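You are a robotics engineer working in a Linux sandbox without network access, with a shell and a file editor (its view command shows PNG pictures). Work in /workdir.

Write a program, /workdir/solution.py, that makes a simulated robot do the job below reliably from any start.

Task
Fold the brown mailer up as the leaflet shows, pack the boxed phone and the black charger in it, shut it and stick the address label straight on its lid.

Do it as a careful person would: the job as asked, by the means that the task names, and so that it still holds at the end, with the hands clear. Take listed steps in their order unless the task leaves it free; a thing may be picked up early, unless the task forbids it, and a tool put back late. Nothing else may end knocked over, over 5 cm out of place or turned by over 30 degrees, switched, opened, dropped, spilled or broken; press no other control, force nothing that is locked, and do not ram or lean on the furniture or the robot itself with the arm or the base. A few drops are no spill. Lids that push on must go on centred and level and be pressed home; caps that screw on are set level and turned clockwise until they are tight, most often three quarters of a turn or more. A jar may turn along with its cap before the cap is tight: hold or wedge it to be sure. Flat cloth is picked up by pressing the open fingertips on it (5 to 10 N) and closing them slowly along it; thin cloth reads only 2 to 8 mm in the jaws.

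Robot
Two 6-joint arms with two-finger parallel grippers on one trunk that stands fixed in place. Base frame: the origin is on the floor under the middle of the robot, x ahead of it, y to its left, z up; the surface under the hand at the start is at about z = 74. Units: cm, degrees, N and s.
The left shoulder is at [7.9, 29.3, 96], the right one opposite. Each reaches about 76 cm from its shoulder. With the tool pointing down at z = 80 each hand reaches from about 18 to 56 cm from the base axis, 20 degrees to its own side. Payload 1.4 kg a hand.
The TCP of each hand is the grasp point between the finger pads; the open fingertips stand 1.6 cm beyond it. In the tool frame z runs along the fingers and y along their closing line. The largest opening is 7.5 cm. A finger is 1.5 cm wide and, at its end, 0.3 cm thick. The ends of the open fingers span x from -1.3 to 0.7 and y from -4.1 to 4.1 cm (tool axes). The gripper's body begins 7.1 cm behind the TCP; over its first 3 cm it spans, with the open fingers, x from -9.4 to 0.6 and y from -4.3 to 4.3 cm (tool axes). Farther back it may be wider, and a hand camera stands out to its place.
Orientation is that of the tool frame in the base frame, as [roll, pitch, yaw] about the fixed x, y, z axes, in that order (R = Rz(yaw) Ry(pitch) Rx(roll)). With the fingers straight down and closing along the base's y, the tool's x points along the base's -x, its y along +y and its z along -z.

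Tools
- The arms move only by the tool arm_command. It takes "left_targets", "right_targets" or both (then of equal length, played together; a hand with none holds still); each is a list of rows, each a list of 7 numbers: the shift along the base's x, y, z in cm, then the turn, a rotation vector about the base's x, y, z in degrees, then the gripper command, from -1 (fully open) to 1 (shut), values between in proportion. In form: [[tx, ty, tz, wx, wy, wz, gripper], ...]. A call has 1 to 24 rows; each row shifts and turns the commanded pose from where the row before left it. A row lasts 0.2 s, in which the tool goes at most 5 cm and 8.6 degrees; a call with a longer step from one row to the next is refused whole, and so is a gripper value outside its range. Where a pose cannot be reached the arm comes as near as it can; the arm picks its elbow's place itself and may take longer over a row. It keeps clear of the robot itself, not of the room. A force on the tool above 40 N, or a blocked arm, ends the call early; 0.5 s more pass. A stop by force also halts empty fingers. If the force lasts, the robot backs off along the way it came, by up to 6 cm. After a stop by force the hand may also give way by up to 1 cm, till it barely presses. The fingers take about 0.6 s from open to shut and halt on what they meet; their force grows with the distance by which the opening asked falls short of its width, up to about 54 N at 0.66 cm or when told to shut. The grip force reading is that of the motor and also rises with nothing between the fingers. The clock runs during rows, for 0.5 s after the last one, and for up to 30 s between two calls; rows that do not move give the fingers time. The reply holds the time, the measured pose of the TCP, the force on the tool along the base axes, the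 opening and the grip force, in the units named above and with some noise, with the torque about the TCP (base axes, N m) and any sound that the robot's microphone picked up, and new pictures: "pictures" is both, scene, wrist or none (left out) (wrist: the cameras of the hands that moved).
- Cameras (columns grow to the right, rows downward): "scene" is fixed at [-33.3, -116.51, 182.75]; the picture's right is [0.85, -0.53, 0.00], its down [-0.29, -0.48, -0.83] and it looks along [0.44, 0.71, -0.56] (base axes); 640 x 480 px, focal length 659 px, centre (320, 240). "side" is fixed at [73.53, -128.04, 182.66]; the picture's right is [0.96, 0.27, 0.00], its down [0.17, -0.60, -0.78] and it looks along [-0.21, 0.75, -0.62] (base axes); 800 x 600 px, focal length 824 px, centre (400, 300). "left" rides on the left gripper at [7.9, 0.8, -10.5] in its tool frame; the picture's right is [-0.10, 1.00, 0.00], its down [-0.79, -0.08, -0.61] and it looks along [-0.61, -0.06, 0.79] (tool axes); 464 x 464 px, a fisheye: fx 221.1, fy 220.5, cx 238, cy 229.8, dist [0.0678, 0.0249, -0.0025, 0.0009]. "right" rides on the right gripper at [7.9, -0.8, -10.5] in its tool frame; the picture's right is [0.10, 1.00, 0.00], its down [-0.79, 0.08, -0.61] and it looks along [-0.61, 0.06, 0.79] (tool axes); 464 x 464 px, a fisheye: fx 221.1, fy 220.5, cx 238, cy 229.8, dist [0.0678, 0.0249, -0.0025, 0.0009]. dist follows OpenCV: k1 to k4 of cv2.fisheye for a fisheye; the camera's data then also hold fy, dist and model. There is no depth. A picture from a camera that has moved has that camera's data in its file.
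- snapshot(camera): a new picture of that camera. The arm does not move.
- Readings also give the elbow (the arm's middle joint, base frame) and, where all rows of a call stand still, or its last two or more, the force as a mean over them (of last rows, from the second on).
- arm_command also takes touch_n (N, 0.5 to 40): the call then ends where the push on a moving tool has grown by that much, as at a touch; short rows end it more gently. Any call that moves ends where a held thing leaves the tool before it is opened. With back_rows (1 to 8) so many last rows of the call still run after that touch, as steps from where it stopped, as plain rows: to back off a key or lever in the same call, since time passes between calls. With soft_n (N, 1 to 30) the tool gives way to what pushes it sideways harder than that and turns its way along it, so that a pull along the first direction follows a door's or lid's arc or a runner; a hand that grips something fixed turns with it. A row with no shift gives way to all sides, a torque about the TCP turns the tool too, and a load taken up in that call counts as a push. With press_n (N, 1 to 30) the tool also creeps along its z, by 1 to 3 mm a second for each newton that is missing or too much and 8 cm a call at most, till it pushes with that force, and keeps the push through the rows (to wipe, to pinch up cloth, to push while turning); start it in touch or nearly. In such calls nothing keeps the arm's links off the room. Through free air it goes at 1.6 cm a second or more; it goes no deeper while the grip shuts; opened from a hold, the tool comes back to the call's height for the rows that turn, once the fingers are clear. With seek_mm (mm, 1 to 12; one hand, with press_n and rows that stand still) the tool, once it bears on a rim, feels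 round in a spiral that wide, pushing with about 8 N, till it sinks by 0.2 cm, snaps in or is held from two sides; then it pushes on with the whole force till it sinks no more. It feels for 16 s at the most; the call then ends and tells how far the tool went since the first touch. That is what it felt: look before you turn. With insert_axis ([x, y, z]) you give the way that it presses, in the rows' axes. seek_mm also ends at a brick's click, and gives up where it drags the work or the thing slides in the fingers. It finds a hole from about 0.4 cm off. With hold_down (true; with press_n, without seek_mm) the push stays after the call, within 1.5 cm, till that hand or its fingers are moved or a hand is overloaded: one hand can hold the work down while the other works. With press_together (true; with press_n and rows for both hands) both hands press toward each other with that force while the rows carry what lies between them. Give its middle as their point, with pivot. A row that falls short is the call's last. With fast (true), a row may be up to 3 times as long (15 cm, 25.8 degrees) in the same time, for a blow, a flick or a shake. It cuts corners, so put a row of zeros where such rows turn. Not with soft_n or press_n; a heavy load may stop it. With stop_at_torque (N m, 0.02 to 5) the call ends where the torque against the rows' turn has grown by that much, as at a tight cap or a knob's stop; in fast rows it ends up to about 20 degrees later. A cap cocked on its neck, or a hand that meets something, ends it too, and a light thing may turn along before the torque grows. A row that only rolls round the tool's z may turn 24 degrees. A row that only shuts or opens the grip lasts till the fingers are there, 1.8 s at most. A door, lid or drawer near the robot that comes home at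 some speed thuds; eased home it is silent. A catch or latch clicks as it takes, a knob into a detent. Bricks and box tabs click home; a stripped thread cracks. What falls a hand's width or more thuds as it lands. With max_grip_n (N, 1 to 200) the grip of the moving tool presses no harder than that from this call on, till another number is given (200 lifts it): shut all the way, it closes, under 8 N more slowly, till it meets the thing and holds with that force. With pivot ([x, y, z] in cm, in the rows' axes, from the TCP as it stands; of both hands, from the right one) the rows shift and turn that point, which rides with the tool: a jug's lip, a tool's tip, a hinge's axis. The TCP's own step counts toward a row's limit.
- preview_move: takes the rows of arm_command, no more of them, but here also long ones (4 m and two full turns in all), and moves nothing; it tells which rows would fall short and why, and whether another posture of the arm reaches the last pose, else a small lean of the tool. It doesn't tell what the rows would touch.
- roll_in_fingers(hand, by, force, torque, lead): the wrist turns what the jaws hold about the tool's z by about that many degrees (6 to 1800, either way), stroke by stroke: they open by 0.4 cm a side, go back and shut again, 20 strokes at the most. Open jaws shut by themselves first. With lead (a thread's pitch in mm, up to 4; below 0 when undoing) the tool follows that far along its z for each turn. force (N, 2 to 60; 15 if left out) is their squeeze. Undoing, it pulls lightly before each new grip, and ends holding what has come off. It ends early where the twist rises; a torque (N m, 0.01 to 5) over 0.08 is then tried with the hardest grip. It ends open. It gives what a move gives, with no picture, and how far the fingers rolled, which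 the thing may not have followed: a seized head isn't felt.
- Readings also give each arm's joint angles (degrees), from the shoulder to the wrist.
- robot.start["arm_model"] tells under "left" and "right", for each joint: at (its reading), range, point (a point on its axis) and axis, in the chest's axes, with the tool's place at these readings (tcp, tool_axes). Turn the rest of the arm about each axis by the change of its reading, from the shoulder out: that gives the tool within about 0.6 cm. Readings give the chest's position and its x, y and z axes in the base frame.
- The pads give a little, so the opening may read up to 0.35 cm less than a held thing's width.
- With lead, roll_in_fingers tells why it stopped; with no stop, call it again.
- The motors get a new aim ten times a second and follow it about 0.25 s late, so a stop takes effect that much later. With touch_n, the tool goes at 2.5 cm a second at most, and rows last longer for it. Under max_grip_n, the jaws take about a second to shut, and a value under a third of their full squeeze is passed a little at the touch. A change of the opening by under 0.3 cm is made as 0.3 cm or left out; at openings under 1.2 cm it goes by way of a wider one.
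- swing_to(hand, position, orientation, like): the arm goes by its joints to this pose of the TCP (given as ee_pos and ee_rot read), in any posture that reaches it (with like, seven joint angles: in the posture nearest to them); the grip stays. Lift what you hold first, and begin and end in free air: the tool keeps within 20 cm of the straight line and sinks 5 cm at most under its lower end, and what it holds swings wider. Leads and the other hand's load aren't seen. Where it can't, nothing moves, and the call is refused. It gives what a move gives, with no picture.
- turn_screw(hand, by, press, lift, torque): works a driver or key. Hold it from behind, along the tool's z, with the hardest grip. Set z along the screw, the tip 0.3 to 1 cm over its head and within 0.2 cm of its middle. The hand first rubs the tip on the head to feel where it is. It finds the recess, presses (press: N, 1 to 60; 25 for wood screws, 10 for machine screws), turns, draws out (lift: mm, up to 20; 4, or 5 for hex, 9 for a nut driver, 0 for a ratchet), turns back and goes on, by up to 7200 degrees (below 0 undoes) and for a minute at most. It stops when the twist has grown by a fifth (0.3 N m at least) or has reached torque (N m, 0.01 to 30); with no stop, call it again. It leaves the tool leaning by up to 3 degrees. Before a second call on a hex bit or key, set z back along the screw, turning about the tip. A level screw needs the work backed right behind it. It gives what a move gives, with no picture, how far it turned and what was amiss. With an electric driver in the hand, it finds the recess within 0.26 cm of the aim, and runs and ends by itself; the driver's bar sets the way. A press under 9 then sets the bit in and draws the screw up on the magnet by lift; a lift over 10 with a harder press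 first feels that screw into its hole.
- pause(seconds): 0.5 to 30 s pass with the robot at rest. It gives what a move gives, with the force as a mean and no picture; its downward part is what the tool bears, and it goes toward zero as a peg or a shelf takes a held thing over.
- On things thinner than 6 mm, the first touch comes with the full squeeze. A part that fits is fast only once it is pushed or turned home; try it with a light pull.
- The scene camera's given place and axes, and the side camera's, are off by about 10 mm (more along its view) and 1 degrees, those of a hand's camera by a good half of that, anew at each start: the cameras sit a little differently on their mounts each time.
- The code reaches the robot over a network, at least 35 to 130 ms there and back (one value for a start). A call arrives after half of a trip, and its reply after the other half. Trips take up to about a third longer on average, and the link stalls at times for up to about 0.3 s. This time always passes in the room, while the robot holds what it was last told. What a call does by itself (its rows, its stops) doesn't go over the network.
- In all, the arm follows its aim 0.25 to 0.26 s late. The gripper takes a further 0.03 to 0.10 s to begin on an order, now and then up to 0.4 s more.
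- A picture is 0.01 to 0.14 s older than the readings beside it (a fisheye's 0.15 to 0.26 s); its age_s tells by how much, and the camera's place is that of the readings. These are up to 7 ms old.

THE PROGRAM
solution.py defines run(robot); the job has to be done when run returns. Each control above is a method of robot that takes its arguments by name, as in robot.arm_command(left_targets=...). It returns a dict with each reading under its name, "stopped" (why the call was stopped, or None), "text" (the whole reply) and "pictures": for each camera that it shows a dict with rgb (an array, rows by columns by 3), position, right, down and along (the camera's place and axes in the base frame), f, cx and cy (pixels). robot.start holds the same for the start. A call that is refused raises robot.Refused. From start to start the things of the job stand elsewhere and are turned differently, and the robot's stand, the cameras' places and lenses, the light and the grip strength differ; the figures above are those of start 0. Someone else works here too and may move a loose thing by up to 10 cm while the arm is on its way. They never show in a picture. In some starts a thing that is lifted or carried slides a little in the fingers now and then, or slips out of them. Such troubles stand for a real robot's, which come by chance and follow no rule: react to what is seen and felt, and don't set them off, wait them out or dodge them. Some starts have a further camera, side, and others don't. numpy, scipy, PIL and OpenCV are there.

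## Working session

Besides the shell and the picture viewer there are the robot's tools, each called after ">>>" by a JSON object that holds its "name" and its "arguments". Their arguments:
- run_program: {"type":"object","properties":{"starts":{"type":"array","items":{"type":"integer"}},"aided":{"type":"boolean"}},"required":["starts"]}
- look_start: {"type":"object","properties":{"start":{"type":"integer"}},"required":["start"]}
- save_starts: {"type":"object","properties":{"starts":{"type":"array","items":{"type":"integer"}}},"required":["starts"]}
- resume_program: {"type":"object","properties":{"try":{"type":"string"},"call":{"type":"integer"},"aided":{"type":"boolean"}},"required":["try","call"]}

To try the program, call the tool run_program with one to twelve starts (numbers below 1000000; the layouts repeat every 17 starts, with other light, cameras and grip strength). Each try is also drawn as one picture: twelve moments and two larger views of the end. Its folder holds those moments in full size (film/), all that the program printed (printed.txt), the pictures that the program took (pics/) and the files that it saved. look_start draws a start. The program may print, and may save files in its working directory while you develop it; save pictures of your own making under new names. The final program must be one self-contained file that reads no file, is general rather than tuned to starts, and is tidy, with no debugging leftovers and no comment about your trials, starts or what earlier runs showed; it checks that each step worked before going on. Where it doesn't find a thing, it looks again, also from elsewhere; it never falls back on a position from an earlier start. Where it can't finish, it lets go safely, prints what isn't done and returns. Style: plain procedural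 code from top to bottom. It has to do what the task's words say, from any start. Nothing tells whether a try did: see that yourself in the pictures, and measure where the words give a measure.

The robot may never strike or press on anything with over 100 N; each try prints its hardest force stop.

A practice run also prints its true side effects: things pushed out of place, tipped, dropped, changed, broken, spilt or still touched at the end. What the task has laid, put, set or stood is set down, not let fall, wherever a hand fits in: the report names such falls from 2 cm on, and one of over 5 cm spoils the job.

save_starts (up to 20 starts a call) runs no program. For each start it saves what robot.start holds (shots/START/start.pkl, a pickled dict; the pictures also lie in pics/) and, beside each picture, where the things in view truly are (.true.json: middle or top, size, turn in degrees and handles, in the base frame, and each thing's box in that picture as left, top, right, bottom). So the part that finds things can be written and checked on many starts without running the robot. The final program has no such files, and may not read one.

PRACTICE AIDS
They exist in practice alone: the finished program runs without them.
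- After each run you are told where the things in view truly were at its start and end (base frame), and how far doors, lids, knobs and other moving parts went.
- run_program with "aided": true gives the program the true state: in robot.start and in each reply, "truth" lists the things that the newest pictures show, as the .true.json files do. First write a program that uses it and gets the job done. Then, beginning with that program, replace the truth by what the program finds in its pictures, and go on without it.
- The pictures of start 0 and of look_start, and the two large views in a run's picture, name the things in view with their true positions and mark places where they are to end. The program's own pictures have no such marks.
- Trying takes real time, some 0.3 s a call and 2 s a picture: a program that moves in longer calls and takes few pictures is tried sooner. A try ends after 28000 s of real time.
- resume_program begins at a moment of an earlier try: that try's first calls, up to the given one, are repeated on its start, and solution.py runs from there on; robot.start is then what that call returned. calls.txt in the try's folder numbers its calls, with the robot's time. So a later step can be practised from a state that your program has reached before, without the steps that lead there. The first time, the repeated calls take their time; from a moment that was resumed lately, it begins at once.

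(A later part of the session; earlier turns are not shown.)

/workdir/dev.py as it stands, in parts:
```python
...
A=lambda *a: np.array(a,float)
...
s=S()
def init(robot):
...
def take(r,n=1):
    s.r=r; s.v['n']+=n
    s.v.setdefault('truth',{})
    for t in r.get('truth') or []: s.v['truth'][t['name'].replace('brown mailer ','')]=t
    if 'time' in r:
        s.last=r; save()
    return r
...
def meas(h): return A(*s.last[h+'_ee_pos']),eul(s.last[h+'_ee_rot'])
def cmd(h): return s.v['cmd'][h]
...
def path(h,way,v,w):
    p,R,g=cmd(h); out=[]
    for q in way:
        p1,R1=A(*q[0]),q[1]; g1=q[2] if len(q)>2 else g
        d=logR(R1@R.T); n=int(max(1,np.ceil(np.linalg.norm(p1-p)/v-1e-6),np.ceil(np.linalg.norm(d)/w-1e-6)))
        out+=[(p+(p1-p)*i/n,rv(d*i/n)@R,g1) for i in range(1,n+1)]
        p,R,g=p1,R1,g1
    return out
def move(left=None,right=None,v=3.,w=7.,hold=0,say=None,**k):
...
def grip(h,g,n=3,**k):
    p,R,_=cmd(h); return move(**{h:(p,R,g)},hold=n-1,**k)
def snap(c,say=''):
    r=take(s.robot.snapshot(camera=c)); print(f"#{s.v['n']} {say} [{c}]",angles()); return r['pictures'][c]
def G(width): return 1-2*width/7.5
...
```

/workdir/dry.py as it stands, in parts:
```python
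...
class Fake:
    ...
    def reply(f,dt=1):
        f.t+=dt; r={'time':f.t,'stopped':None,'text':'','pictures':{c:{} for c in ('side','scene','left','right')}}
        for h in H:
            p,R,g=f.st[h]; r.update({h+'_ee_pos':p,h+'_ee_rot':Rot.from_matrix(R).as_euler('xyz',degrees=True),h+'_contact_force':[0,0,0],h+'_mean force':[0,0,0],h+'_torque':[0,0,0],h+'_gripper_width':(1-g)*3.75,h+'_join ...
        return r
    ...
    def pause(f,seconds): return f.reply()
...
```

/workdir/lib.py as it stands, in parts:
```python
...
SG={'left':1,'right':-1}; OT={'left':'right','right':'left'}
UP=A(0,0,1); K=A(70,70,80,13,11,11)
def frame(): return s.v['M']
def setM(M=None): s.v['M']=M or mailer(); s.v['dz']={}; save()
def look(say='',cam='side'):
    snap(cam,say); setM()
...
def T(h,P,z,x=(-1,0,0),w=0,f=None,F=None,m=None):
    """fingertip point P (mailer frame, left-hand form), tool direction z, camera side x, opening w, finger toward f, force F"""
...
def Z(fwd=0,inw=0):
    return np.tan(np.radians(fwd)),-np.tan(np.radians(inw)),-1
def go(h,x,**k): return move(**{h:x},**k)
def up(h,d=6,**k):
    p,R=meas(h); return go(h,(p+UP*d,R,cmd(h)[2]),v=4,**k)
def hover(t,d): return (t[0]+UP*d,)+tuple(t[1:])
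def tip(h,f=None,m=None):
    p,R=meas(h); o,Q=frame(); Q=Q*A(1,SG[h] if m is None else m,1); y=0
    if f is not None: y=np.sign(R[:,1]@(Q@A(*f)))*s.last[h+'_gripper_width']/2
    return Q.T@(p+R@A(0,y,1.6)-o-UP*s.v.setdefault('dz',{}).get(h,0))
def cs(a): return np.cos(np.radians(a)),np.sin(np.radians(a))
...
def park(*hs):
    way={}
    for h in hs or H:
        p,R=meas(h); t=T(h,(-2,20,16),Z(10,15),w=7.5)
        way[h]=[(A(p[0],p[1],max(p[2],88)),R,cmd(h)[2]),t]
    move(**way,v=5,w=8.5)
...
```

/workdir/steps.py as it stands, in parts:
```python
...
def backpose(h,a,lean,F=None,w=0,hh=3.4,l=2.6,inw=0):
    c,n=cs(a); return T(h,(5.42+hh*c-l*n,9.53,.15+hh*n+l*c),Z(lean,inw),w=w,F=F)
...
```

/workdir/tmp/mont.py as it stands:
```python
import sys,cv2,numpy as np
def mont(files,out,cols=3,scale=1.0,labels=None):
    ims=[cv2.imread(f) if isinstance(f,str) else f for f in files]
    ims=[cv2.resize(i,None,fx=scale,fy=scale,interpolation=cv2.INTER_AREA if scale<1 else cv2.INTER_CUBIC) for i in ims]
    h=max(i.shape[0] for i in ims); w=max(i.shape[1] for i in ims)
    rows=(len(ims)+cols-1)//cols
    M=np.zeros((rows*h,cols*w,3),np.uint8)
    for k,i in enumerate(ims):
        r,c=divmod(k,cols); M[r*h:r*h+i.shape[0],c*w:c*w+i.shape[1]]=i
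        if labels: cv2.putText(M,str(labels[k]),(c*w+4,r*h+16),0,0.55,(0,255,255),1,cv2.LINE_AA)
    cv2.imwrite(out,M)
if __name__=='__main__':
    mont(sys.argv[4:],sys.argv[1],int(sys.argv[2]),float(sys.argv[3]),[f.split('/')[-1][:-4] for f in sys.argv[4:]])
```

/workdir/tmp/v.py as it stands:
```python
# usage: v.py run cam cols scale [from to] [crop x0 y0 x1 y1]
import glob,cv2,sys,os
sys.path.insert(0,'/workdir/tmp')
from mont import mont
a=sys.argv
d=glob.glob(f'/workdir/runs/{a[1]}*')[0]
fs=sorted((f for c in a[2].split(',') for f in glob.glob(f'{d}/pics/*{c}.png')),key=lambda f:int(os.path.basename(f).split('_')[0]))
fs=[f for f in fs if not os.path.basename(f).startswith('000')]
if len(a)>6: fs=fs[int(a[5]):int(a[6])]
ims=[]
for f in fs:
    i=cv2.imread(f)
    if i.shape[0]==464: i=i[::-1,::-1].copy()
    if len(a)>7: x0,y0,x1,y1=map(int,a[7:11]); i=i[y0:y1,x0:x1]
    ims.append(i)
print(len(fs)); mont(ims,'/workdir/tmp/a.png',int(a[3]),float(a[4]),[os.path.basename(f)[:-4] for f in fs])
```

View /workdir/tmp/a.png

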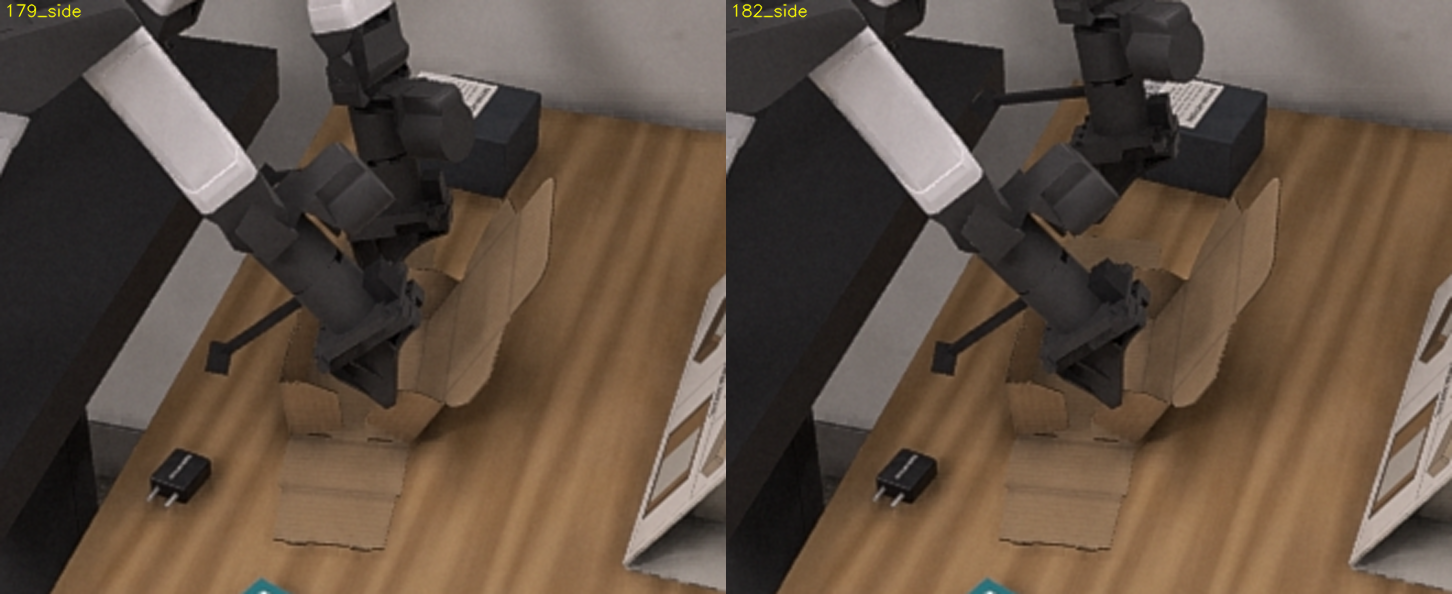

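```bash
cd /workdir
cat >> steps.py <<'E'
def back_up(h,a1=86,mid=48):
    g=OT[h]; o,Q=frame()
    bp=lambda h,a,lean,F=None,w=0:backpose(h,a,lean,F,w,hh=3.3,l=3.)
    go(g,hover(bp(g,0,8,w=4),6),v=5,w=8); go(g,bp(g,0,-2,w=4),hold=1)
    grip(g,1,n=5,max_grip_n=200,say='grip')
    go(g,[bp(g,a,a-2,(0,0,-3)) for a in np.linspace(0,mid+2,8)],hold=1,say='turned'); look('mid')
    l0=38-(a1-mid)
    go(h,hover(bp(h,mid,l0+8,w=4),6),v=5,w=8); go(h,bp(h,mid,l0,w=4),hold=1); grip(h,1,n=5,max_grip_n=200,say='grip')
    grip(g,G(4),n=3); p,R=meas(g); go(g,(p-R[:,2]*7+UP*2,R,G(4))); park(g)
    go(h,[bp(h,a,l0+a-mid,(0,0,-3)) for a in np.linspace(mid,a1+3,7)],hold=1,say='turned'); look('up'); print(tip(h))
E
cat > solution.py <<'E'
import sys; sys.path.insert(0,'/workdir')
from steps import *
def run(robot):
    init(robot); setM()
    back_up('right'); take(robot.pause(seconds=10)); snap('side','later')
E
python dry.py 043 135 2>&1 | head
```

```text
dry ok
```

>>> {"name": "resume_program", "arguments": {"try": "043_start0", "call": 135, "aided": true}}

```text
start 0: the program ran to its end; ended at 214 s after 15 calls; force stops 0; side effects: parcel right back ear is still touched; picture: runs/045_start0/film.png
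truly, at the start (base frame, cm): brown mailer middle [36.8, 4.6, 74.1], turned -67.0 degrees; boxed phone middle [41.8, -31.6, 74.8], turned -22.0 degrees; brown mailer inside top [37.1, 4.8, 74.3], turned -67.0 degrees; black charger middle [25.6, -16.5, 75.0], turned -101.0 degrees; address label middle [35.1, 44.9, 81.5], turned -98.0 degrees; brown mailer left outer wall middle [31.7, 16.7, 74.1], turned to -0.0 degrees (shut 90.0, open 0.0); brown mailer right front ear middle [33.5, -9.6, 74.1], turned to -0.0 degrees (shut 90.0, open 0.0); brown mailer left back ear middle [40.0, 18.9, 74.1], turned to 0.0 degrees (shut 90.0, open 0.0); brown mailer left wall top middle [30.3, 20.0, 74.1], turned to 0.0 degrees (shut 90.0, open 0.0); brown mailer left inner wall middle [29.0, 23.3, 74.1], turned to 0.0 degrees (shut 90.0, open 0.0); brown mailer left front ear middle [24.3, 12.3, 74.1], turned to -0.0 degrees (shut 90.0, open 0.0); brown mailer back wall middle [44.8, 8.0, 74.1], turned to -0.0 degrees (shut 90.0, open 0.0); brown mailer right outer wall middle [41.8, -7.4, 74.1], turned to -0.0 degrees (shut 90.0, open 0.0); brown mailer right wall top middle [43.2, -10.8, 74.1], turned to 0.0 degrees (shut 90.0, open 0.0); brown mailer left lid wing middle [48.3, 21.5, 74.1], turned to 0.0 degrees (shut 90.0, open 0.0); brown mailer right inner wall middle [44.6, -14.0, 74.1], turned to 0.0 degrees (shut 90.0, open 0.0)
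truly, at the end (base frame, cm): brown mailer middle [37.6, 3.6, 74.3], turned -84.0 degrees; boxed phone middle [41.8, -31.6, 74.8], turned -22.0 degrees; brown mailer inside top [38.0, 3.6, 74.5], turned -84.0 degrees; black charger middle [25.6, -16.5, 75.0], turned -101.0 degrees; address label middle [35.1, 44.9, 81.5], turned -98.0 degrees; brown mailer right back ear middle [41.7, -5.7, 77.3], turned to 86.9 degrees (shut 90.0, open 0.0); brown mailer right front ear middle [35.2, -6.1, 77.6], turned to 94.3 degrees (shut 90.0, open 0.0); brown mailer right outer wall middle [39.1, -9.5, 74.2], turned to 1.3 degrees (shut 90.0, open 0.0); brown mailer right lid wing middle [44.3, -7.1, 85.9], turned to 0.0 degrees (shut 90.0, open 0.0); brown mailer right wall top middle [39.5, -13.0, 74.2], turned to 0.3 degrees (shut 90.0, open 0.0); brown mailer back wall middle [43.0, 4.1, 77.6], turned to 89.6 degrees (shut 90.0, open 0.0); brown mailer right inner wall middle [39.8, -16.5, 74.2], turned to 0.0 degrees (shut 90.0, open 0.0); brown mailer front wall middle [31.8, 2.9, 77.5], turned to 81.7 degrees (shut 90.0, open 0.0); brown mailer lid middle [43.1, 3.9, 86.1], turned to 0.0 degrees (shut 90.0, open 0.0); brown mailer left lid wing middle [41.9, 15.0, 86.3], turned to 0.1 degrees (shut 90.0, open 0.0); brown mailer left inner wall middle [35.4, 23.7, 74.8], turned to 0.1 degrees (shut 90.0, open 0.0)
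truly, parts that move: brown mailer left outer wall turns from 90 (shut) to 0 (open) degrees: -0 at the start, -0 to 0.6 on the way, 0.4 at the end; brown mailer right front ear turns from 90 (shut) to 0 (open) degrees: -0 at the start, -0 to 94.4 on the way, 94.3 at the end; brown mailer left back ear turns from 90 (shut) to 0 (open) degrees: 0 at the start, 0 to 90.9 on the way, 90.1 at the end; brown mailer left wall top turns from 90 (shut) to 0 (open) degrees: 0 at the start, 0 to 0.3 on the way, 0.3 at the end; brown mailer left inner wall turns from 90 (shut) to 0 (open) degrees: 0 at the start, 0 to 0.1 on the way, 0.1 at the end; brown mailer left front ear turns from 90 (shut) to 0 (open) degrees: -0 at the start, -0 to 93.5 on the way, 93.5 at the end; brown mailer back wall turns from 90 (shut) to 0 (open) degrees: -0 at the start, -0 to 89.6 on the way, 89.6 at the end; brown mailer right outer wall turns from 90 (shut) to 0 (open) degrees: -0 at the start, -0 to 1.3 on the way, 1.3 at the end
resumed 185.1 185.1
#138 grip l lag [0.23 0.1  0.5 ] [ 0. -0.  0.] F [-3.  0.  1.] w 0.21 
#139 turned l lag [ 1.04 -0.55  1.42] [-1. -3.  1.] F [-2.  0.  7.] w 0.21 
#140 mid [side] M=(37.2, 3.4, 74.1, -82.0, 0) bw=49 fw=82 l=0 lbe=90 lfe=94 liw=0 llw=0 low=1 lwt=0 rfe=94 riw=0 rwt=0
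#143 grip r lag [0.05 0.03 0.49] [-0. -0.  1.] F [-4. -2.  1.] w 0.21 
#147 turned r lag [1.24 0.82 1.84] [ 2. -2.  0.] F [-2. -1.  8.] w 0.21 
#148 up [side] M=(37.6, 3.6, 74.3, -84.0, 1) bw=90 fw=82 l=0 lfe=94 liw=0 llw=0 rbe=87 rfe=94 riw=0 rlw=0 row=1 rwt=0
[2.57 9.49 4.05]
#150 later [side] M=(37.6, 3.6, 74.3, -84.0, 1) bw=90 fw=82 l=0 lfe=94 liw=0 llw=0 rbe=87 rfe=94 riw=0 rlw=0 row=1 rwt=0
```

```bash
cd /workdir
cat >> steps.py <<'E'
def turn(h,P,w,n=4,t=(0,0,0),m=None):
    """commands turning hand h about mailer point P by rotation vector w (mailer frame, left-hand form)"""
    o,Q=frame(); m=SG[h] if m is None else m; M=A(1,m,1); c=o+Q@(A(*P)*M); w=Q@(A(*w)*M*m); p,R,g=cmd(h)
    return [(c+rv(w*k)@(p-c)+Q@(A(*t)*M)*k,rv(w*k)@R,g) for k in np.linspace(0,1,n+1)[1:]]
def side_up(h,u=-1.):
    g=OT[h]; keep=tuple(cmd(g))
    go(g,turn(g,(0,9.85,0),(-6,0,0)),hold=1); snap('side','rolled')
    E=lambda v,z,F=None,lam=20:T(h,(u,v,z),Z(15,lam),w=6,f=O,F=F)
    go(h,[hover(E(25.3,2.2),10),E(25.3,2.2)],v=4,w=8); go(h,E(22.6,1.6),v=1,hold=1); snap('side','under')
    way=[]
    for a in (20,30,40):
        c,n=cs(a); way.append(E(9.85+12*c+.3*n,12*n-.3*c,(0,-1.5*n,1.5*c)))
    move(**{h:way,g:keep},v=1.2,hold=1); snap('side','40')
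    way=[]
    for a in range(50,111,10):
        c,n=cs(a); way.append(E(9.85+11.3*c+.3*n,11.3*n-.3*c,(0,-1.5*n,1.5*c)))
    go(h,way,v=1.5,hold=1); snap('side','110')
    go(h,[E(12,11.5),E(17,10),E(21,11),E(22,18)],v=2.5); look('rest')
def side_roll(h,u=-1.5):
    def B(psi,lam,w,F=3.,r=4.3,c0=(9.5,6.65)):
        c,n=cs(psi); return T(h,(u,c0[0]+r*c+.45*n,c0[1]+r*n-.45*c),Z(22/cs(lam)[0]**.8,lam),w=w,f=I,F=A(0,-n,c)*F)
    go(h,[hover(B(50,45,2,0,c0=(17.5,4.5)),6),B(50,45,2,0,c0=(17.5,4.5))],v=4,w=8,hold=1)
    go(h,[B(70,48,4,1,c0=(14.5,5.3)),B(85,52,6,1,c0=(12,6.3)),B(100,55,7,2),B(120,55,7),B(135,52,7)],v=1.2,hold=1); snap('side','135'); print(tip(h,I))
    go(h,[B(150,46,6.7),B(165,40,6.4),B(180,32,6)],v=1,hold=1); snap('side','180'); print(tip(h,I))
    go(h,[B(195,24,5.6,2),B(210,16,5,1),B(225,10,4.2,1)],v=1,hold=1); snap('side','225'); print(tip(h,I))
    go(h,[B(240,5,3.2,0),B(255,0,2.2,0),B(270,0,1.2,0)],v=.7,hold=1,say='270'); snap('side','270')
    grip(h,1,n=4,say='pinch'); snap('side','pinched')
E
cat > solution.py <<'E'
import sys; sys.path.insert(0,'/workdir')
from steps import *
def run(robot):
    init(robot); setM()
    go('right',turn('right',(5.42,0,0),(0,4,0)),hold=1)
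    side_up('left'); side_roll('left')
E
python dry.py 045 148 2>&1 | head
```

```text
dry ok
```

>>> {"name": "resume_program", "arguments": {"try": "045_start0", "call": 148, "aided": true}}

```text
start 0: the program ran to its end; ended at 231 s after 23 calls; force stops 0; side effects: parcel right back ear is still touched; parcel left side is still touched; parcel left inner is still touched; picture: runs/046_start0/film.png
truly, at the start (base frame, cm): brown mailer middle [36.8, 4.6, 74.1], turned -67.0 degrees; boxed phone middle [41.8, -31.6, 74.8], turned -22.0 degrees; brown mailer inside top [37.1, 4.8, 74.3], turned -67.0 degrees; black charger middle [25.6, -16.5, 75.0], turned -101.0 degrees; address label middle [35.1, 44.9, 81.5], turned -98.0 degrees; brown mailer left outer wall middle [31.7, 16.7, 74.1], turned to -0.0 degrees (shut 90.0, open 0.0); brown mailer right front ear middle [33.5, -9.6, 74.1], turned to -0.0 degrees (shut 90.0, open 0.0); brown mailer left back ear middle [40.0, 18.9, 74.1], turned to 0.0 degrees (shut 90.0, open 0.0); brown mailer left wall top middle [30.3, 20.0, 74.1], turned to 0.0 degrees (shut 90.0, open 0.0); brown mailer left inner wall middle [29.0, 23.3, 74.1], turned to 0.0 degrees (shut 90.0, open 0.0); brown mailer left front ear middle [24.3, 12.3, 74.1], turned to -0.0 degrees (shut 90.0, open 0.0); brown mailer back wall middle [44.8, 8.0, 74.1], turned to -0.0 degrees (shut 90.0, open 0.0); brown mailer right outer wall middle [41.8, -7.4, 74.1], turned to -0.0 degrees (shut 90.0, open 0.0); brown mailer right wall top middle [43.2, -10.8, 74.1], turned to 0.0 degrees (shut 90.0, open 0.0); brown mailer left lid wing middle [48.3, 21.5, 74.1], turned to 0.0 degrees (shut 90.0, open 0.0);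 brown mailer right inner wall middle [44.6, -14.0, 74.1], turned to 0.0 degrees (shut 90.0, open 0.0)
truly, at the end (base frame, cm): brown mailer middle [37.5, 2.6, 74.1], turned -82.0 degrees; boxed phone middle [41.8, -31.6, 74.8], turned -22.0 degrees; brown mailer inside top [37.9, 2.6, 74.3], turned -82.0 degrees; black charger middle [25.6, -16.5, 75.0], turned -101.0 degrees; address label middle [35.1, 44.9, 81.5], turned -98.0 degrees; brown mailer left front ear middle [32.8, 11.5, 77.5], turned to 89.7 degrees (shut 90.0, open 0.0); brown mailer right back ear middle [42.1, -6.4, 77.4], turned to 89.5 degrees (shut 90.0, open 0.0); brown mailer left wall top middle [36.2, 12.0, 80.7], turned to 85.7 degrees (shut 90.0, open 0.0); brown mailer left inner wall middle [36.3, 10.9, 77.6], turned to 80.2 degrees (shut 90.0, open 0.0); brown mailer left outer wall middle [36.1, 12.3, 77.4], turned to 89.3 degrees (shut 90.0, open 0.0); brown mailer right front ear middle [35.5, -7.1, 77.5], turned to 94.2 degrees (shut 90.0, open 0.0); brown mailer left back ear middle [39.4, 12.4, 77.4], turned to 89.4 degrees (shut 90.0, open 0.0); brown mailer right outer wall middle [39.4, -10.4, 74.2], turned to 0.7 degrees (shut 90.0, open 0.0); brown mailer right lid wing middle [45.2, -7.5, 85.9], turned to 0.0 degrees (shut 90.0, open 0.0); brown mailer right wall top middle [39.9, -13.9, 74.2], turned to 0.3 degrees (shut 90.0, open 0.0); brown mailer front wall middle [31.8, 1.7, 77.4], turned to 83.4 degrees (shut 90.0, open 0.0)
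truly, parts that move: brown mailer left outer wall turns from 90 (shut) to 0 (open) degrees: -0 at the start, -0 to 90.5 on the way, 89.3 at the end; brown mailer right front ear turns from 90 (shut) to 0 (open) degrees: -0 at the start, -0 to 94.4 on the way, 94.2 at the end; brown mailer left back ear turns from 90 (shut) to 0 (open) degrees: 0 at the start, 0 to 91.6 on the way, 89.4 at the end; brown mailer left wall top turns from 90 (shut) to 0 (open) degrees: 0 at the start, 0 to 88 on the way, 85.7 at the end; brown mailer left inner wall turns from 90 (shut) to 0 (open) degrees: 0 at the start, 0 to 80.2 on the way, 80.2 at the end; brown mailer left front ear turns from 90 (shut) to 0 (open) degrees: -0 at the start, -0 to 93.6 on the way, 89.7 at the end; brown mailer back wall turns from 90 (shut) to 0 (open) degrees: -0 at the start, -0 to 89.5 on the way, 86.3 at the end; brown mailer right outer wall turns from 90 (shut) to 0 (open) degrees: -0 at the start, -0 to 5.9 on the way, 0.7 at the end
resumed 203.2 203.1
#151 rolled [side] M=(37.6, 3.5, 75.1, -84.0, 6) bw=86 fw=82 l=0 liw=0 llw=0 rbe=86 rfe=94 riw=0 rlw=0 row=6 rwt=0
#154 under [side] M=(37.6, 3.5, 75.2, -84.0, 6) bw=86 lfe=94 liw=0 low=0 lwt=0 rbe=86 rfe=94 riw=0 rlw=0 row=6 rwt=0
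#156 40 [side] M=(37.5, 3.4, 74.4, -83.0, 2) bw=86 lbe=90 lfe=94 liw=11 llw=0 low=25 lwt=12 rbe=88 rfe=94 rlw=0 row=2 rwt=0
#158 110 [side] M=(37.4, 3.0, 74.3, -82.0, 1) bw=86 l=0 lfe=94 liw=13 llw=0 low=90 lwt=22 rbe=89 rfe=94 rlw=0 row=1 rwt=0
#160 rest [side] M=(37.4, 3.0, 74.3, -82.0, 1) bw=86 fw=82 l=0 liw=1 llw=0 lwt=7 rbe=89 rfe=94 riw=0 rlw=0 row=1 rwt=0
#163 135 [side] M=(37.4, 2.9, 74.3, -81.0, 1) bw=86 lbe=92 lfe=94 liw=14 llw=0 low=90 lwt=29 rbe=90 rfe=94 rlw=0 row=1 rwt=0
[-1.72  6.68 10.07]
#165 180 [side] M=(37.4, 2.9, 74.2, -82.0, 0) fw=82 lbe=92 lfe=94 liw=14 llw=0 low=90 lwt=80 rbe=89 rfe=94 rlw=0 row=1 rwt=0
[-1.74  5.55  6.46]
#167 225 [side] M=(37.5, 2.8, 74.1, -82.0, 0) bw=86 fw=83 lbe=91 lfe=92 liw=38 low=89 lwt=88 rbe=89 rfe=94 rlw=0 row=1 rwt=0
[-1.33  5.92  4.48]
#168 270 l lag [ 0.31 -0.66  1.17] [-2. -0.  0.] F [-2.  2.  9.] w 1.66 
#169 270 [side] M=(37.5, 2.6, 74.1, -82.0, 0) bw=86 fw=83 lbe=89 lfe=89 liw=78 low=89 lwt=88 rbe=90 rfe=94 rlw=0 row=1 rwt=0
#170 pinch l lag [ 0.32 -0.65  1.17] [-2. -0.  0.] F [-2.  2.  8.] w 1.61 
#171 pinched [side] M=(37.5, 2.6, 74.1, -82.0, 0) bw=86 fw=83 lbe=89 lfe=90 liw=80 low=89 lwt=86 rbe=90 rfe=94 rlw=0 row=1 rwt=0
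```

```bash
cd /workdir
cat > solution.py <<'E'
import sys; sys.path.insert(0,'/workdir')
from steps import *
def run(robot):
    init(robot); h='left'; snap('left'); snap('right'); print(tip(h),s.last['left_grip_force'])
    P=lambda z,w,lam=0,v=9.35:T(h,(-1.5,v,z),Z(22,lam),w=w)
    go(h,P(2.6,3.2,0,8.7),v=.5,hold=2,say='open'); snap('side')
    go(h,P(1.1,3.2,0,8.7),v=.5,hold=2,say='deep'); print(tip(h)); snap('left')
    go(h,[P(1.1,2.2,0,9.1),P(1.1,0,0,9.5)],v=.5,hold=4,say='pinch'); print(tip(h)); snap('side'); snap('left'); print(s.last['text'][:600])
E
python dry.py 046 171 2>&1 | head
```

```text
Traceback (most recent call last):
  File "/workdir/dry.py", line 51, in <module>
    with contextlib.redirect_stdout(io.StringIO()): runpy.run_path('/workdir/solution.py')['run'](Fake())
                                                    ~~~~~~~~~~~~~~~~~~~~~~~~~~~~~~~~~~~~~~~~~~~~~^^^^^^^^
  File "/workdir/solution.py", line 4, in run
    init(robot); h='left'; snap('left'); snap('right'); print(tip(h),s.last['left_grip_force'])
                                                                     ~~~~~~^^^^^^^^^^^^^^^^^^^
KeyError: 'left_grip_force'
```

>>> {"name": "resume_program", "arguments": {"try": "046_start0", "call": 171, "aided": true}}

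```text
start 0: the program ran to its end; ended at 236 s after 9 calls; force stops 0; side effects: parcel right back ear is still touched; parcel left side is still touched; parcel left inner is still touched; picture: runs/047_start0/film.png
truly, at the start (base frame, cm): brown mailer middle [36.8, 4.6, 74.1], turned -67.0 degrees; boxed phone middle [41.8, -31.6, 74.8], turned -22.0 degrees; brown mailer inside top [37.1, 4.8, 74.3], turned -67.0 degrees; black charger middle [25.6, -16.5, 75.0], turned -101.0 degrees; address label middle [35.1, 44.9, 81.5], turned -98.0 degrees; brown mailer left outer wall middle [31.7, 16.7, 74.1], turned to -0.0 degrees (shut 90.0, open 0.0); brown mailer right front ear middle [33.5, -9.6, 74.1], turned to -0.0 degrees (shut 90.0, open 0.0); brown mailer left back ear middle [40.0, 18.9, 74.1], turned to 0.0 degrees (shut 90.0, open 0.0); brown mailer left wall top middle [30.3, 20.0, 74.1], turned to 0.0 degrees (shut 90.0, open 0.0); brown mailer left inner wall middle [29.0, 23.3, 74.1], turned to 0.0 degrees (shut 90.0, open 0.0); brown mailer left front ear middle [24.3, 12.3, 74.1], turned to -0.0 degrees (shut 90.0, open 0.0); brown mailer back wall middle [44.8, 8.0, 74.1], turned to -0.0 degrees (shut 90.0, open 0.0); brown mailer right outer wall middle [41.8, -7.4, 74.1], turned to -0.0 degrees (shut 90.0, open 0.0); brown mailer right wall top middle [43.2, -10.8, 74.1], turned to 0.0 degrees (shut 90.0, open 0.0); brown mailer left lid wing middle [48.3, 21.5, 74.1], turned to 0.0 degrees (shut 90.0, open 0.0); brown mailer right inner wall middle [44.6, -14.0, 74.1], turned to 0.0 degrees (shut 90.0, open 0.0)
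truly, at the end (base frame, cm): brown mailer middle [37.6, 2.4, 74.1], turned -82.0 degrees; boxed phone middle [41.8, -31.6, 74.8], turned -22.0 degrees; brown mailer inside top [38.0, 2.5, 74.3], turned -82.0 degrees; black charger middle [25.6, -16.5, 75.0], turned -101.0 degrees; address label middle [35.1, 44.9, 81.5], turned -98.0 degrees; brown mailer left front ear middle [32.9, 11.3, 77.5], turned to 89.5 degrees (shut 90.0, open 0.0); brown mailer left outer wall middle [36.2, 12.1, 77.4], turned to 89.9 degrees (shut 90.0, open 0.0); brown mailer left inner wall middle [36.3, 11.5, 77.7], turned to 109.3 degrees (shut 90.0, open 0.0); brown mailer right back ear middle [42.1, -6.5, 77.4], turned to 89.9 degrees (shut 90.0, open 0.0); brown mailer left wall top middle [36.2, 11.8, 80.8], turned to 70.9 degrees (shut 90.0, open 0.0); brown mailer left back ear middle [39.4, 12.3, 77.4], turned to 89.5 degrees (shut 90.0, open 0.0); brown mailer right front ear middle [35.6, -7.3, 77.5], turned to 94.2 degrees (shut 90.0, open 0.0); brown mailer right outer wall middle [39.5, -10.6, 74.2], turned to 0.5 degrees (shut 90.0, open 0.0); brown mailer right lid wing middle [45.3, -7.7, 85.9], turned to 0.0 degrees (shut 90.0, open 0.0); brown mailer right wall top middle [40.0, -14.1, 74.2], turned to 0.3 degrees (shut 90.0, open 0.0); brown mailer front wall middle [31.9, 1.6, 77.4], turned to 83.5 degrees (shut 90.0, open 0.0)
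truly, parts that move: brown mailer left outer wall turns from 90 (shut) to 0 (open) degrees: -0 at the start, -0 to 90.5 on the way, 89.9 at the end; brown mailer right front ear turns from 90 (shut) to 0 (open) degrees: -0 at the start, -0 to 94.3 on the way, 94.2 at the end; brown mailer left back ear turns from 90 (shut) to 0 (open) degrees: 0 at the start, 0 to 91.6 on the way, 89.5 at the end; brown mailer left wall top turns from 90 (shut) to 0 (open) degrees: 0 at the start, 0 to 88 on the way, 70.9 at the end; brown mailer left inner wall turns from 90 (shut) to 0 (open) degrees: 0 at the start, 0 to 109.3 on the way, 109.3 at the end; brown mailer left front ear turns from 90 (shut) to 0 (open) degrees: -0 at the start, -0 to 93.6 on the way, 89.5 at the end; brown mailer back wall turns from 90 (shut) to 0 (open) degrees: -0 at the start, -0 to 89.5 on the way, 86.2 at the end; brown mailer right outer wall turns from 90 (shut) to 0 (open) degrees: -0 at the start, -0 to 5.9 on the way, 0.5 at the end
resumed 231.1 231.0
#171  [left] M=(37.5, 2.6, 74.1, -82.0, 0) fw=83 lbe=89 lfe=90 liw=80 low=89 lwt=86 rbe=90 rfe=94 rlw=0 row=1 rwt=0
#172  [right] M=(37.5, 2.6, 74.1, -82.0, 0) fw=83 lbe=89 lfe=90 liw=80 low=89 lwt=86 rbe=90 rfe=94 rlw=0 row=1 rwt=0
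[-1.27  8.92  3.5 ] 53.3
#173 open l lag [ 0.32 -0.46  0.46] [-1. -0. -0.] F [-2.  2.  1.] w 3.2 
#174  [side] M=(37.5, 2.6, 74.1, -82.0, 0) fw=84 lbe=89 lfe=89 liw=68 low=88 lwt=82 rbe=89 rfe=94 rlw=0 row=1 rwt=0
#175 deep l lag [ 0.51 -0.49  0.7 ] [-1. -1. -0.] F [0. 0. 2.] w 3.22 
[-1.05  8.11  1.8 ]
#176  [left] M=(37.5, 2.6, 74.1, -82.0, 0) fw=84 lbe=89 lfe=89 liw=71 low=89 lwt=85 rbe=89 rfe=94 rlw=0 row=1 rwt=0
#177 pinch l lag [ 0.55 -0.36  0.59] [-0. -1.  0.] F [ 2. -1.  2.] w 0.86 
[-0.98  9.07  1.69]
#178  [side] M=(37.6, 2.4, 74.1, -82.0, 0) fw=84 lbe=90 lfe=90 liw=109 low=90 lwt=71 rbe=90 rfe=94 rlw=0 row=0 rwt=0
#179  [left] M=(37.6, 2.4, 74.1, -82.0, 0) fw=84 lbe=90 lfe=90 liw=109 low=90 lwt=71 rbe=90 rfe=94 rlw=0 row=0 rwt=0
time: 236.2
left_ee_pos: [34.55, 11.76, 77.17]
left_ee_rot: [-179.7, 22.7, -171.6]
left_contact_force: [1.9, -1.3, 2.4]
left_mean force: [1.01, -1.49, 3.09]
left_torque: [0.37, 0.22, 0.12]
left_gripper_width: 0.86
left_grip_force: 53.8
left_joint angles: [35.2, 24.6, 0.0, 127.0, 11.3, 105.2, 41.3]
left_elbow: [16.63, 22.51, 120.0]
right_ee_pos: [40.52, -6.24, 79.47]
right_ee_rot: [-178.8, 37.6, -171.3]
right_contact_force: [-1.9, -2.0, 4.5]
right_mean force: [-1.7, -1.8, 5.49]
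right_torque: [-0.03, -0.05, 0.0]
right_gripper_width: 0.21
right_grip_force: 53.7
right_joint angles: [39.6, 27.8, 0.
```

```bash
cd /workdir; python tmp/v.py 047 left,right 2 1.5 -4 99
```

```text
4
```

View /workdir/tmp/a.png

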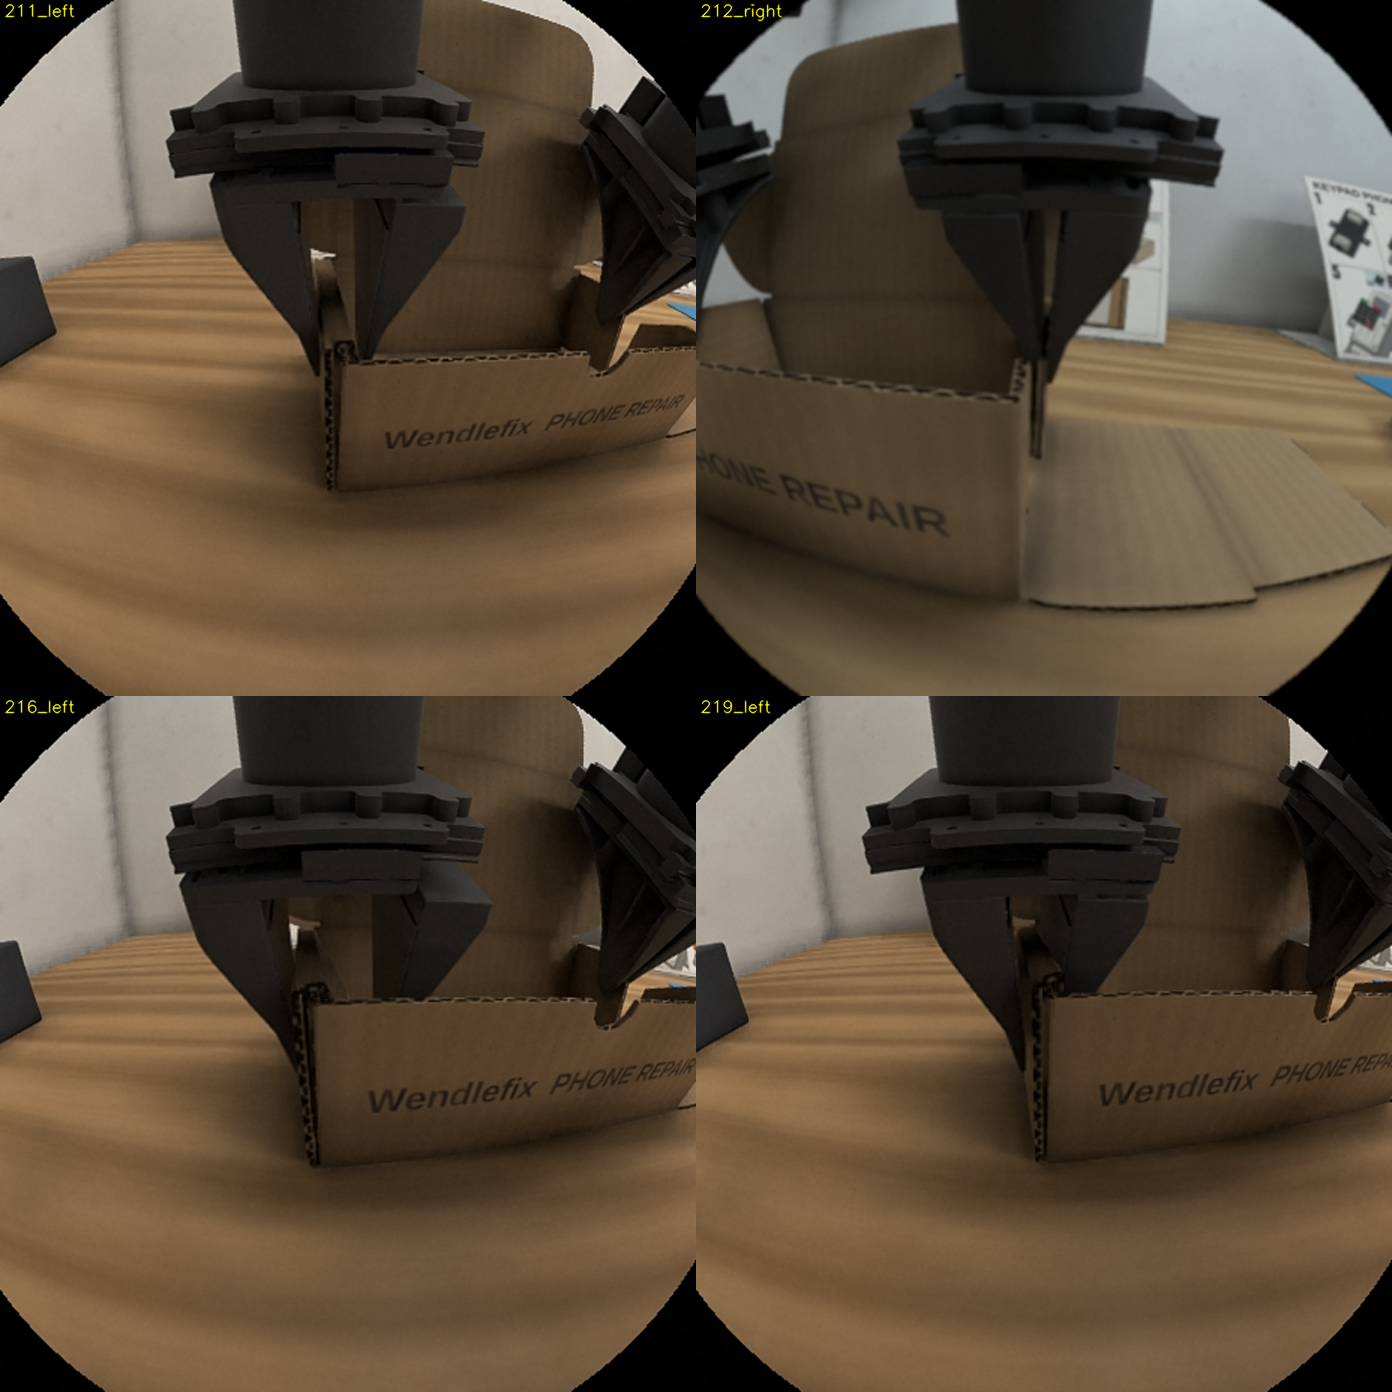

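```bash
cd /workdir; sed -i "s/h+'_torque':\[0,0,0\],/h+'_torque':[0,0,0],h+'_grip_force':0,/" dry.py; cat > solution.py <<'E'
import sys; sys.path.insert(0,'/workdir')
from steps import *
def run(robot):
    init(robot); h='left'
    for n in (20,8,3):
        grip(h,1,n=4,max_grip_n=n,say=str(n)); snap('side')
    for w in (1.3,2,4):
        grip(h,G(w),n=4,max_grip_n=200,say=str(w)); snap('side')
E
python dry.py 047 179 2>&1 | head
```

```text
dry ok
```

>>> {"name": "resume_program", "arguments": {"try": "047_start0", "call": 179, "aided": true}}

```text
start 0: the program ran to its end; ended at 246 s after 12 calls; force stops 0; side effects: parcel right back ear is still touched; picture: runs/048_start0/film.png
truly, at the start (base frame, cm): brown mailer middle [36.8, 4.6, 74.1], turned -67.0 degrees; boxed phone middle [41.8, -31.6, 74.8], turned -22.0 degrees; brown mailer inside top [37.1, 4.8, 74.3], turned -67.0 degrees; black charger middle [25.6, -16.5, 75.0], turned -101.0 degrees; address label middle [35.1, 44.9, 81.5], turned -98.0 degrees; brown mailer left outer wall middle [31.7, 16.7, 74.1], turned to -0.0 degrees (shut 90.0, open 0.0); brown mailer right front ear middle [33.5, -9.6, 74.1], turned to -0.0 degrees (shut 90.0, open 0.0); brown mailer left back ear middle [40.0, 18.9, 74.1], turned to 0.0 degrees (shut 90.0, open 0.0); brown mailer left wall top middle [30.3, 20.0, 74.1], turned to 0.0 degrees (shut 90.0, open 0.0); brown mailer left inner wall middle [29.0, 23.3, 74.1], turned to 0.0 degrees (shut 90.0, open 0.0); brown mailer left front ear middle [24.3, 12.3, 74.1], turned to -0.0 degrees (shut 90.0, open 0.0); brown mailer back wall middle [44.8, 8.0, 74.1], turned to -0.0 degrees (shut 90.0, open 0.0); brown mailer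 right outer wall middle [41.8, -7.4, 74.1], turned to -0.0 degrees (shut 90.0, open 0.0); brown mailer right wall top middle [43.2, -10.8, 74.1], turned to 0.0 degrees (shut 90.0, open 0.0); brown mailer left lid wing middle [48.3, 21.5, 74.1], turned to 0.0 degrees (shut 90.0, open 0.0); brown mailer right inner wall middle [44.6, -14.0, 74.1], turned to 0.0 degrees (shut 90.0, open 0.0)
truly, at the end (base frame, cm): brown mailer middle [37.6, 2.4, 74.1], turned -82.0 degrees; boxed phone middle [41.8, -31.6, 74.8], turned -22.0 degrees; brown mailer inside top [38.0, 2.5, 74.3], turned -82.0 degrees; black charger middle [25.6, -16.5, 75.0], turned -101.0 degrees; address label middle [35.1, 44.9, 81.5], turned -98.0 degrees; brown mailer left front ear middle [32.9, 11.3, 77.5], turned to 89.5 degrees (shut 90.0, open 0.0); brown mailer left outer wall middle [36.2, 12.1, 77.4], turned to 89.8 degrees (shut 90.0, open 0.0); brown mailer left inner wall middle [36.3, 11.4, 77.7], turned to 109.1 degrees (shut 90.0, open 0.0); brown mailer right back ear middle [42.2, -6.5, 77.4], turned to 89.9 degrees (shut 90.0, open 0.0); brown mailer left wall top middle [36.2, 11.8, 80.8], turned to 69.5 degrees (shut 90.0, open 0.0); brown mailer right front ear middle [35.6, -7.3, 77.5], turned to 94.2 degrees (shut 90.0, open 0.0); brown mailer left back ear middle [39.4, 12.3, 77.4], turned to 89.5 degrees (shut 90.0, open 0.0); brown mailer right outer wall middle [39.5, -10.5, 74.2], turned to 0.5 degrees (shut 90.0, open 0.0); brown mailer right lid wing middle [45.3, -7.7, 85.9], turned to 0.0 degrees (shut 90.0, open 0.0); brown mailer right wall top middle [40.0, -14.1, 74.2], turned to 0.3 degrees (shut 90.0, open 0.0); brown mailer front wall middle [31.9, 1.6,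 77.4], turned to 83.5 degrees (shut 90.0, open 0.0)
truly, parts that move: brown mailer left outer wall turns from 90 (shut) to 0 (open) degrees: -0 at the start, -0 to 89.9 on the way, 89.8 at the end; brown mailer right front ear turns from 90 (shut) to 0 (open) degrees: -0 at the start, -0 to 94.2 on the way, 94.2 at the end; brown mailer left back ear turns from 90 (shut) to 0 (open) degrees: 0 at the start, 0 to 89.5 on the way, 89.5 at the end; brown mailer left wall top turns from 90 (shut) to 0 (open) degrees: 0 at the start, 0 to 85.7 on the way, 69.5 at the end; brown mailer left inner wall turns from 90 (shut) to 0 (open) degrees: 0 at the start, 0 to 109.3 on the way, 109.1 at the end; brown mailer left front ear turns from 90 (shut) to 0 (open) degrees: -0 at the start, -0 to 89.7 on the way, 89.5 at the end; brown mailer back wall turns from 90 (shut) to 0 (open) degrees: -0 at the start, -0 to 86.4 on the way, 86.4 at the end; brown mailer right outer wall turns from 90 (shut) to 0 (open) degrees: -0 at the start, -0 to 0.7 on the way, 0.5 at the end
resumed 236.3 236.2
#178 20 l lag [ 0.54 -0.35  0.59] [-0. -1.  0.] F [ 1. -2.  4.] w 0.88 
#179  [side] M=(37.6, 2.4, 74.1, -82.0, 0) bw=86 fw=84 lfe=90 liw=109 low=90 lwt=71 rbe=90 rfe=94 rlw=0 row=0 rwt=0
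#180 8 l lag [ 0.53 -0.36  0.59] [-0. -1.  0.] F [ 0. -0.  2.] w 0.91 
#181  [side] M=(37.6, 2.4, 74.1, -82.0, 0) bw=86 fw=84 lfe=90 liw=109 low=90 lwt=71 rbe=90 rfe=94 rlw=0 row=0 rwt=0
#182 3 l lag [ 0.53 -0.36  0.59] [-0. -1.  0.] F [ 0. -1.  3.] w 0.94 
#183  [side] M=(37.6, 2.4, 74.1, -82.0, 0) bw=86 fw=84 lfe=90 liw=109 low=90 lwt=71 rbe=90 rfe=94 rlw=0 row=0 rwt=0
#184 1.3 l lag [ 0.48 -0.33  0.56] [-0. -1.  0.] F [ 1. -0.  2.] w 1.33 
#185  [side] M=(37.6, 2.4, 74.1, -82.0, 0) bw=86 fw=84 lfe=90 liw=109 low=90 lwt=70 rbe=90 rfe=94 rlw=0 row=0 rwt=0
#186 2 l lag [ 0.25 -0.17  0.33] [-0. -1.  0.] F [-0. -0.  0.] w 2.03 
#187  [side] M=(37.6, 2.4, 74.1, -82.0, 0) bw=86 fw=84 lfe=90 liw=109 low=90 lwt=70 rbe=90 rfe=94 rlw=0 row=0 rwt=0
#188 4 l lag [ 0.24 -0.16  0.31] [-0. -1.  0.] F [ 0. -0.  1.] w 4.03 
#189  [side] M=(37.6, 2.4, 74.1, -82.0, 0) bw=86 fw=84 lfe=90 liw=109 low=90 lwt=70 rbe=90 rfe=94 rlw=0 row=0 rwt=0
```

```bash
cd /workdir; cat > solution.py <<'E'
import sys; sys.path.insert(0,'/workdir')
from steps import *
def run(robot):
    init(robot); h='left'; setM(); up(h,9)
    t=lambda F=None:T(h,(-1,9.35,7.0),Z(22,0),F=F)
    go(h,hover(t(),1.5),hold=3); snap('left')
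    for N in (2,6,12,20):
        go(h,t((0,0,-N)),v=.5,hold=1,say=str(N)); print(tip(h)); snap('side')
    go(h,t(),v=1); up(h,5)
    go(h,T(h,(-2,8,9),Z(15,-10),x=(-.5,-1,0),w=7.5),v=3,w=8,hold=2); snap('left')
E
python dry.py 048 189 2>&1 | head
```

```text
dry ok
```

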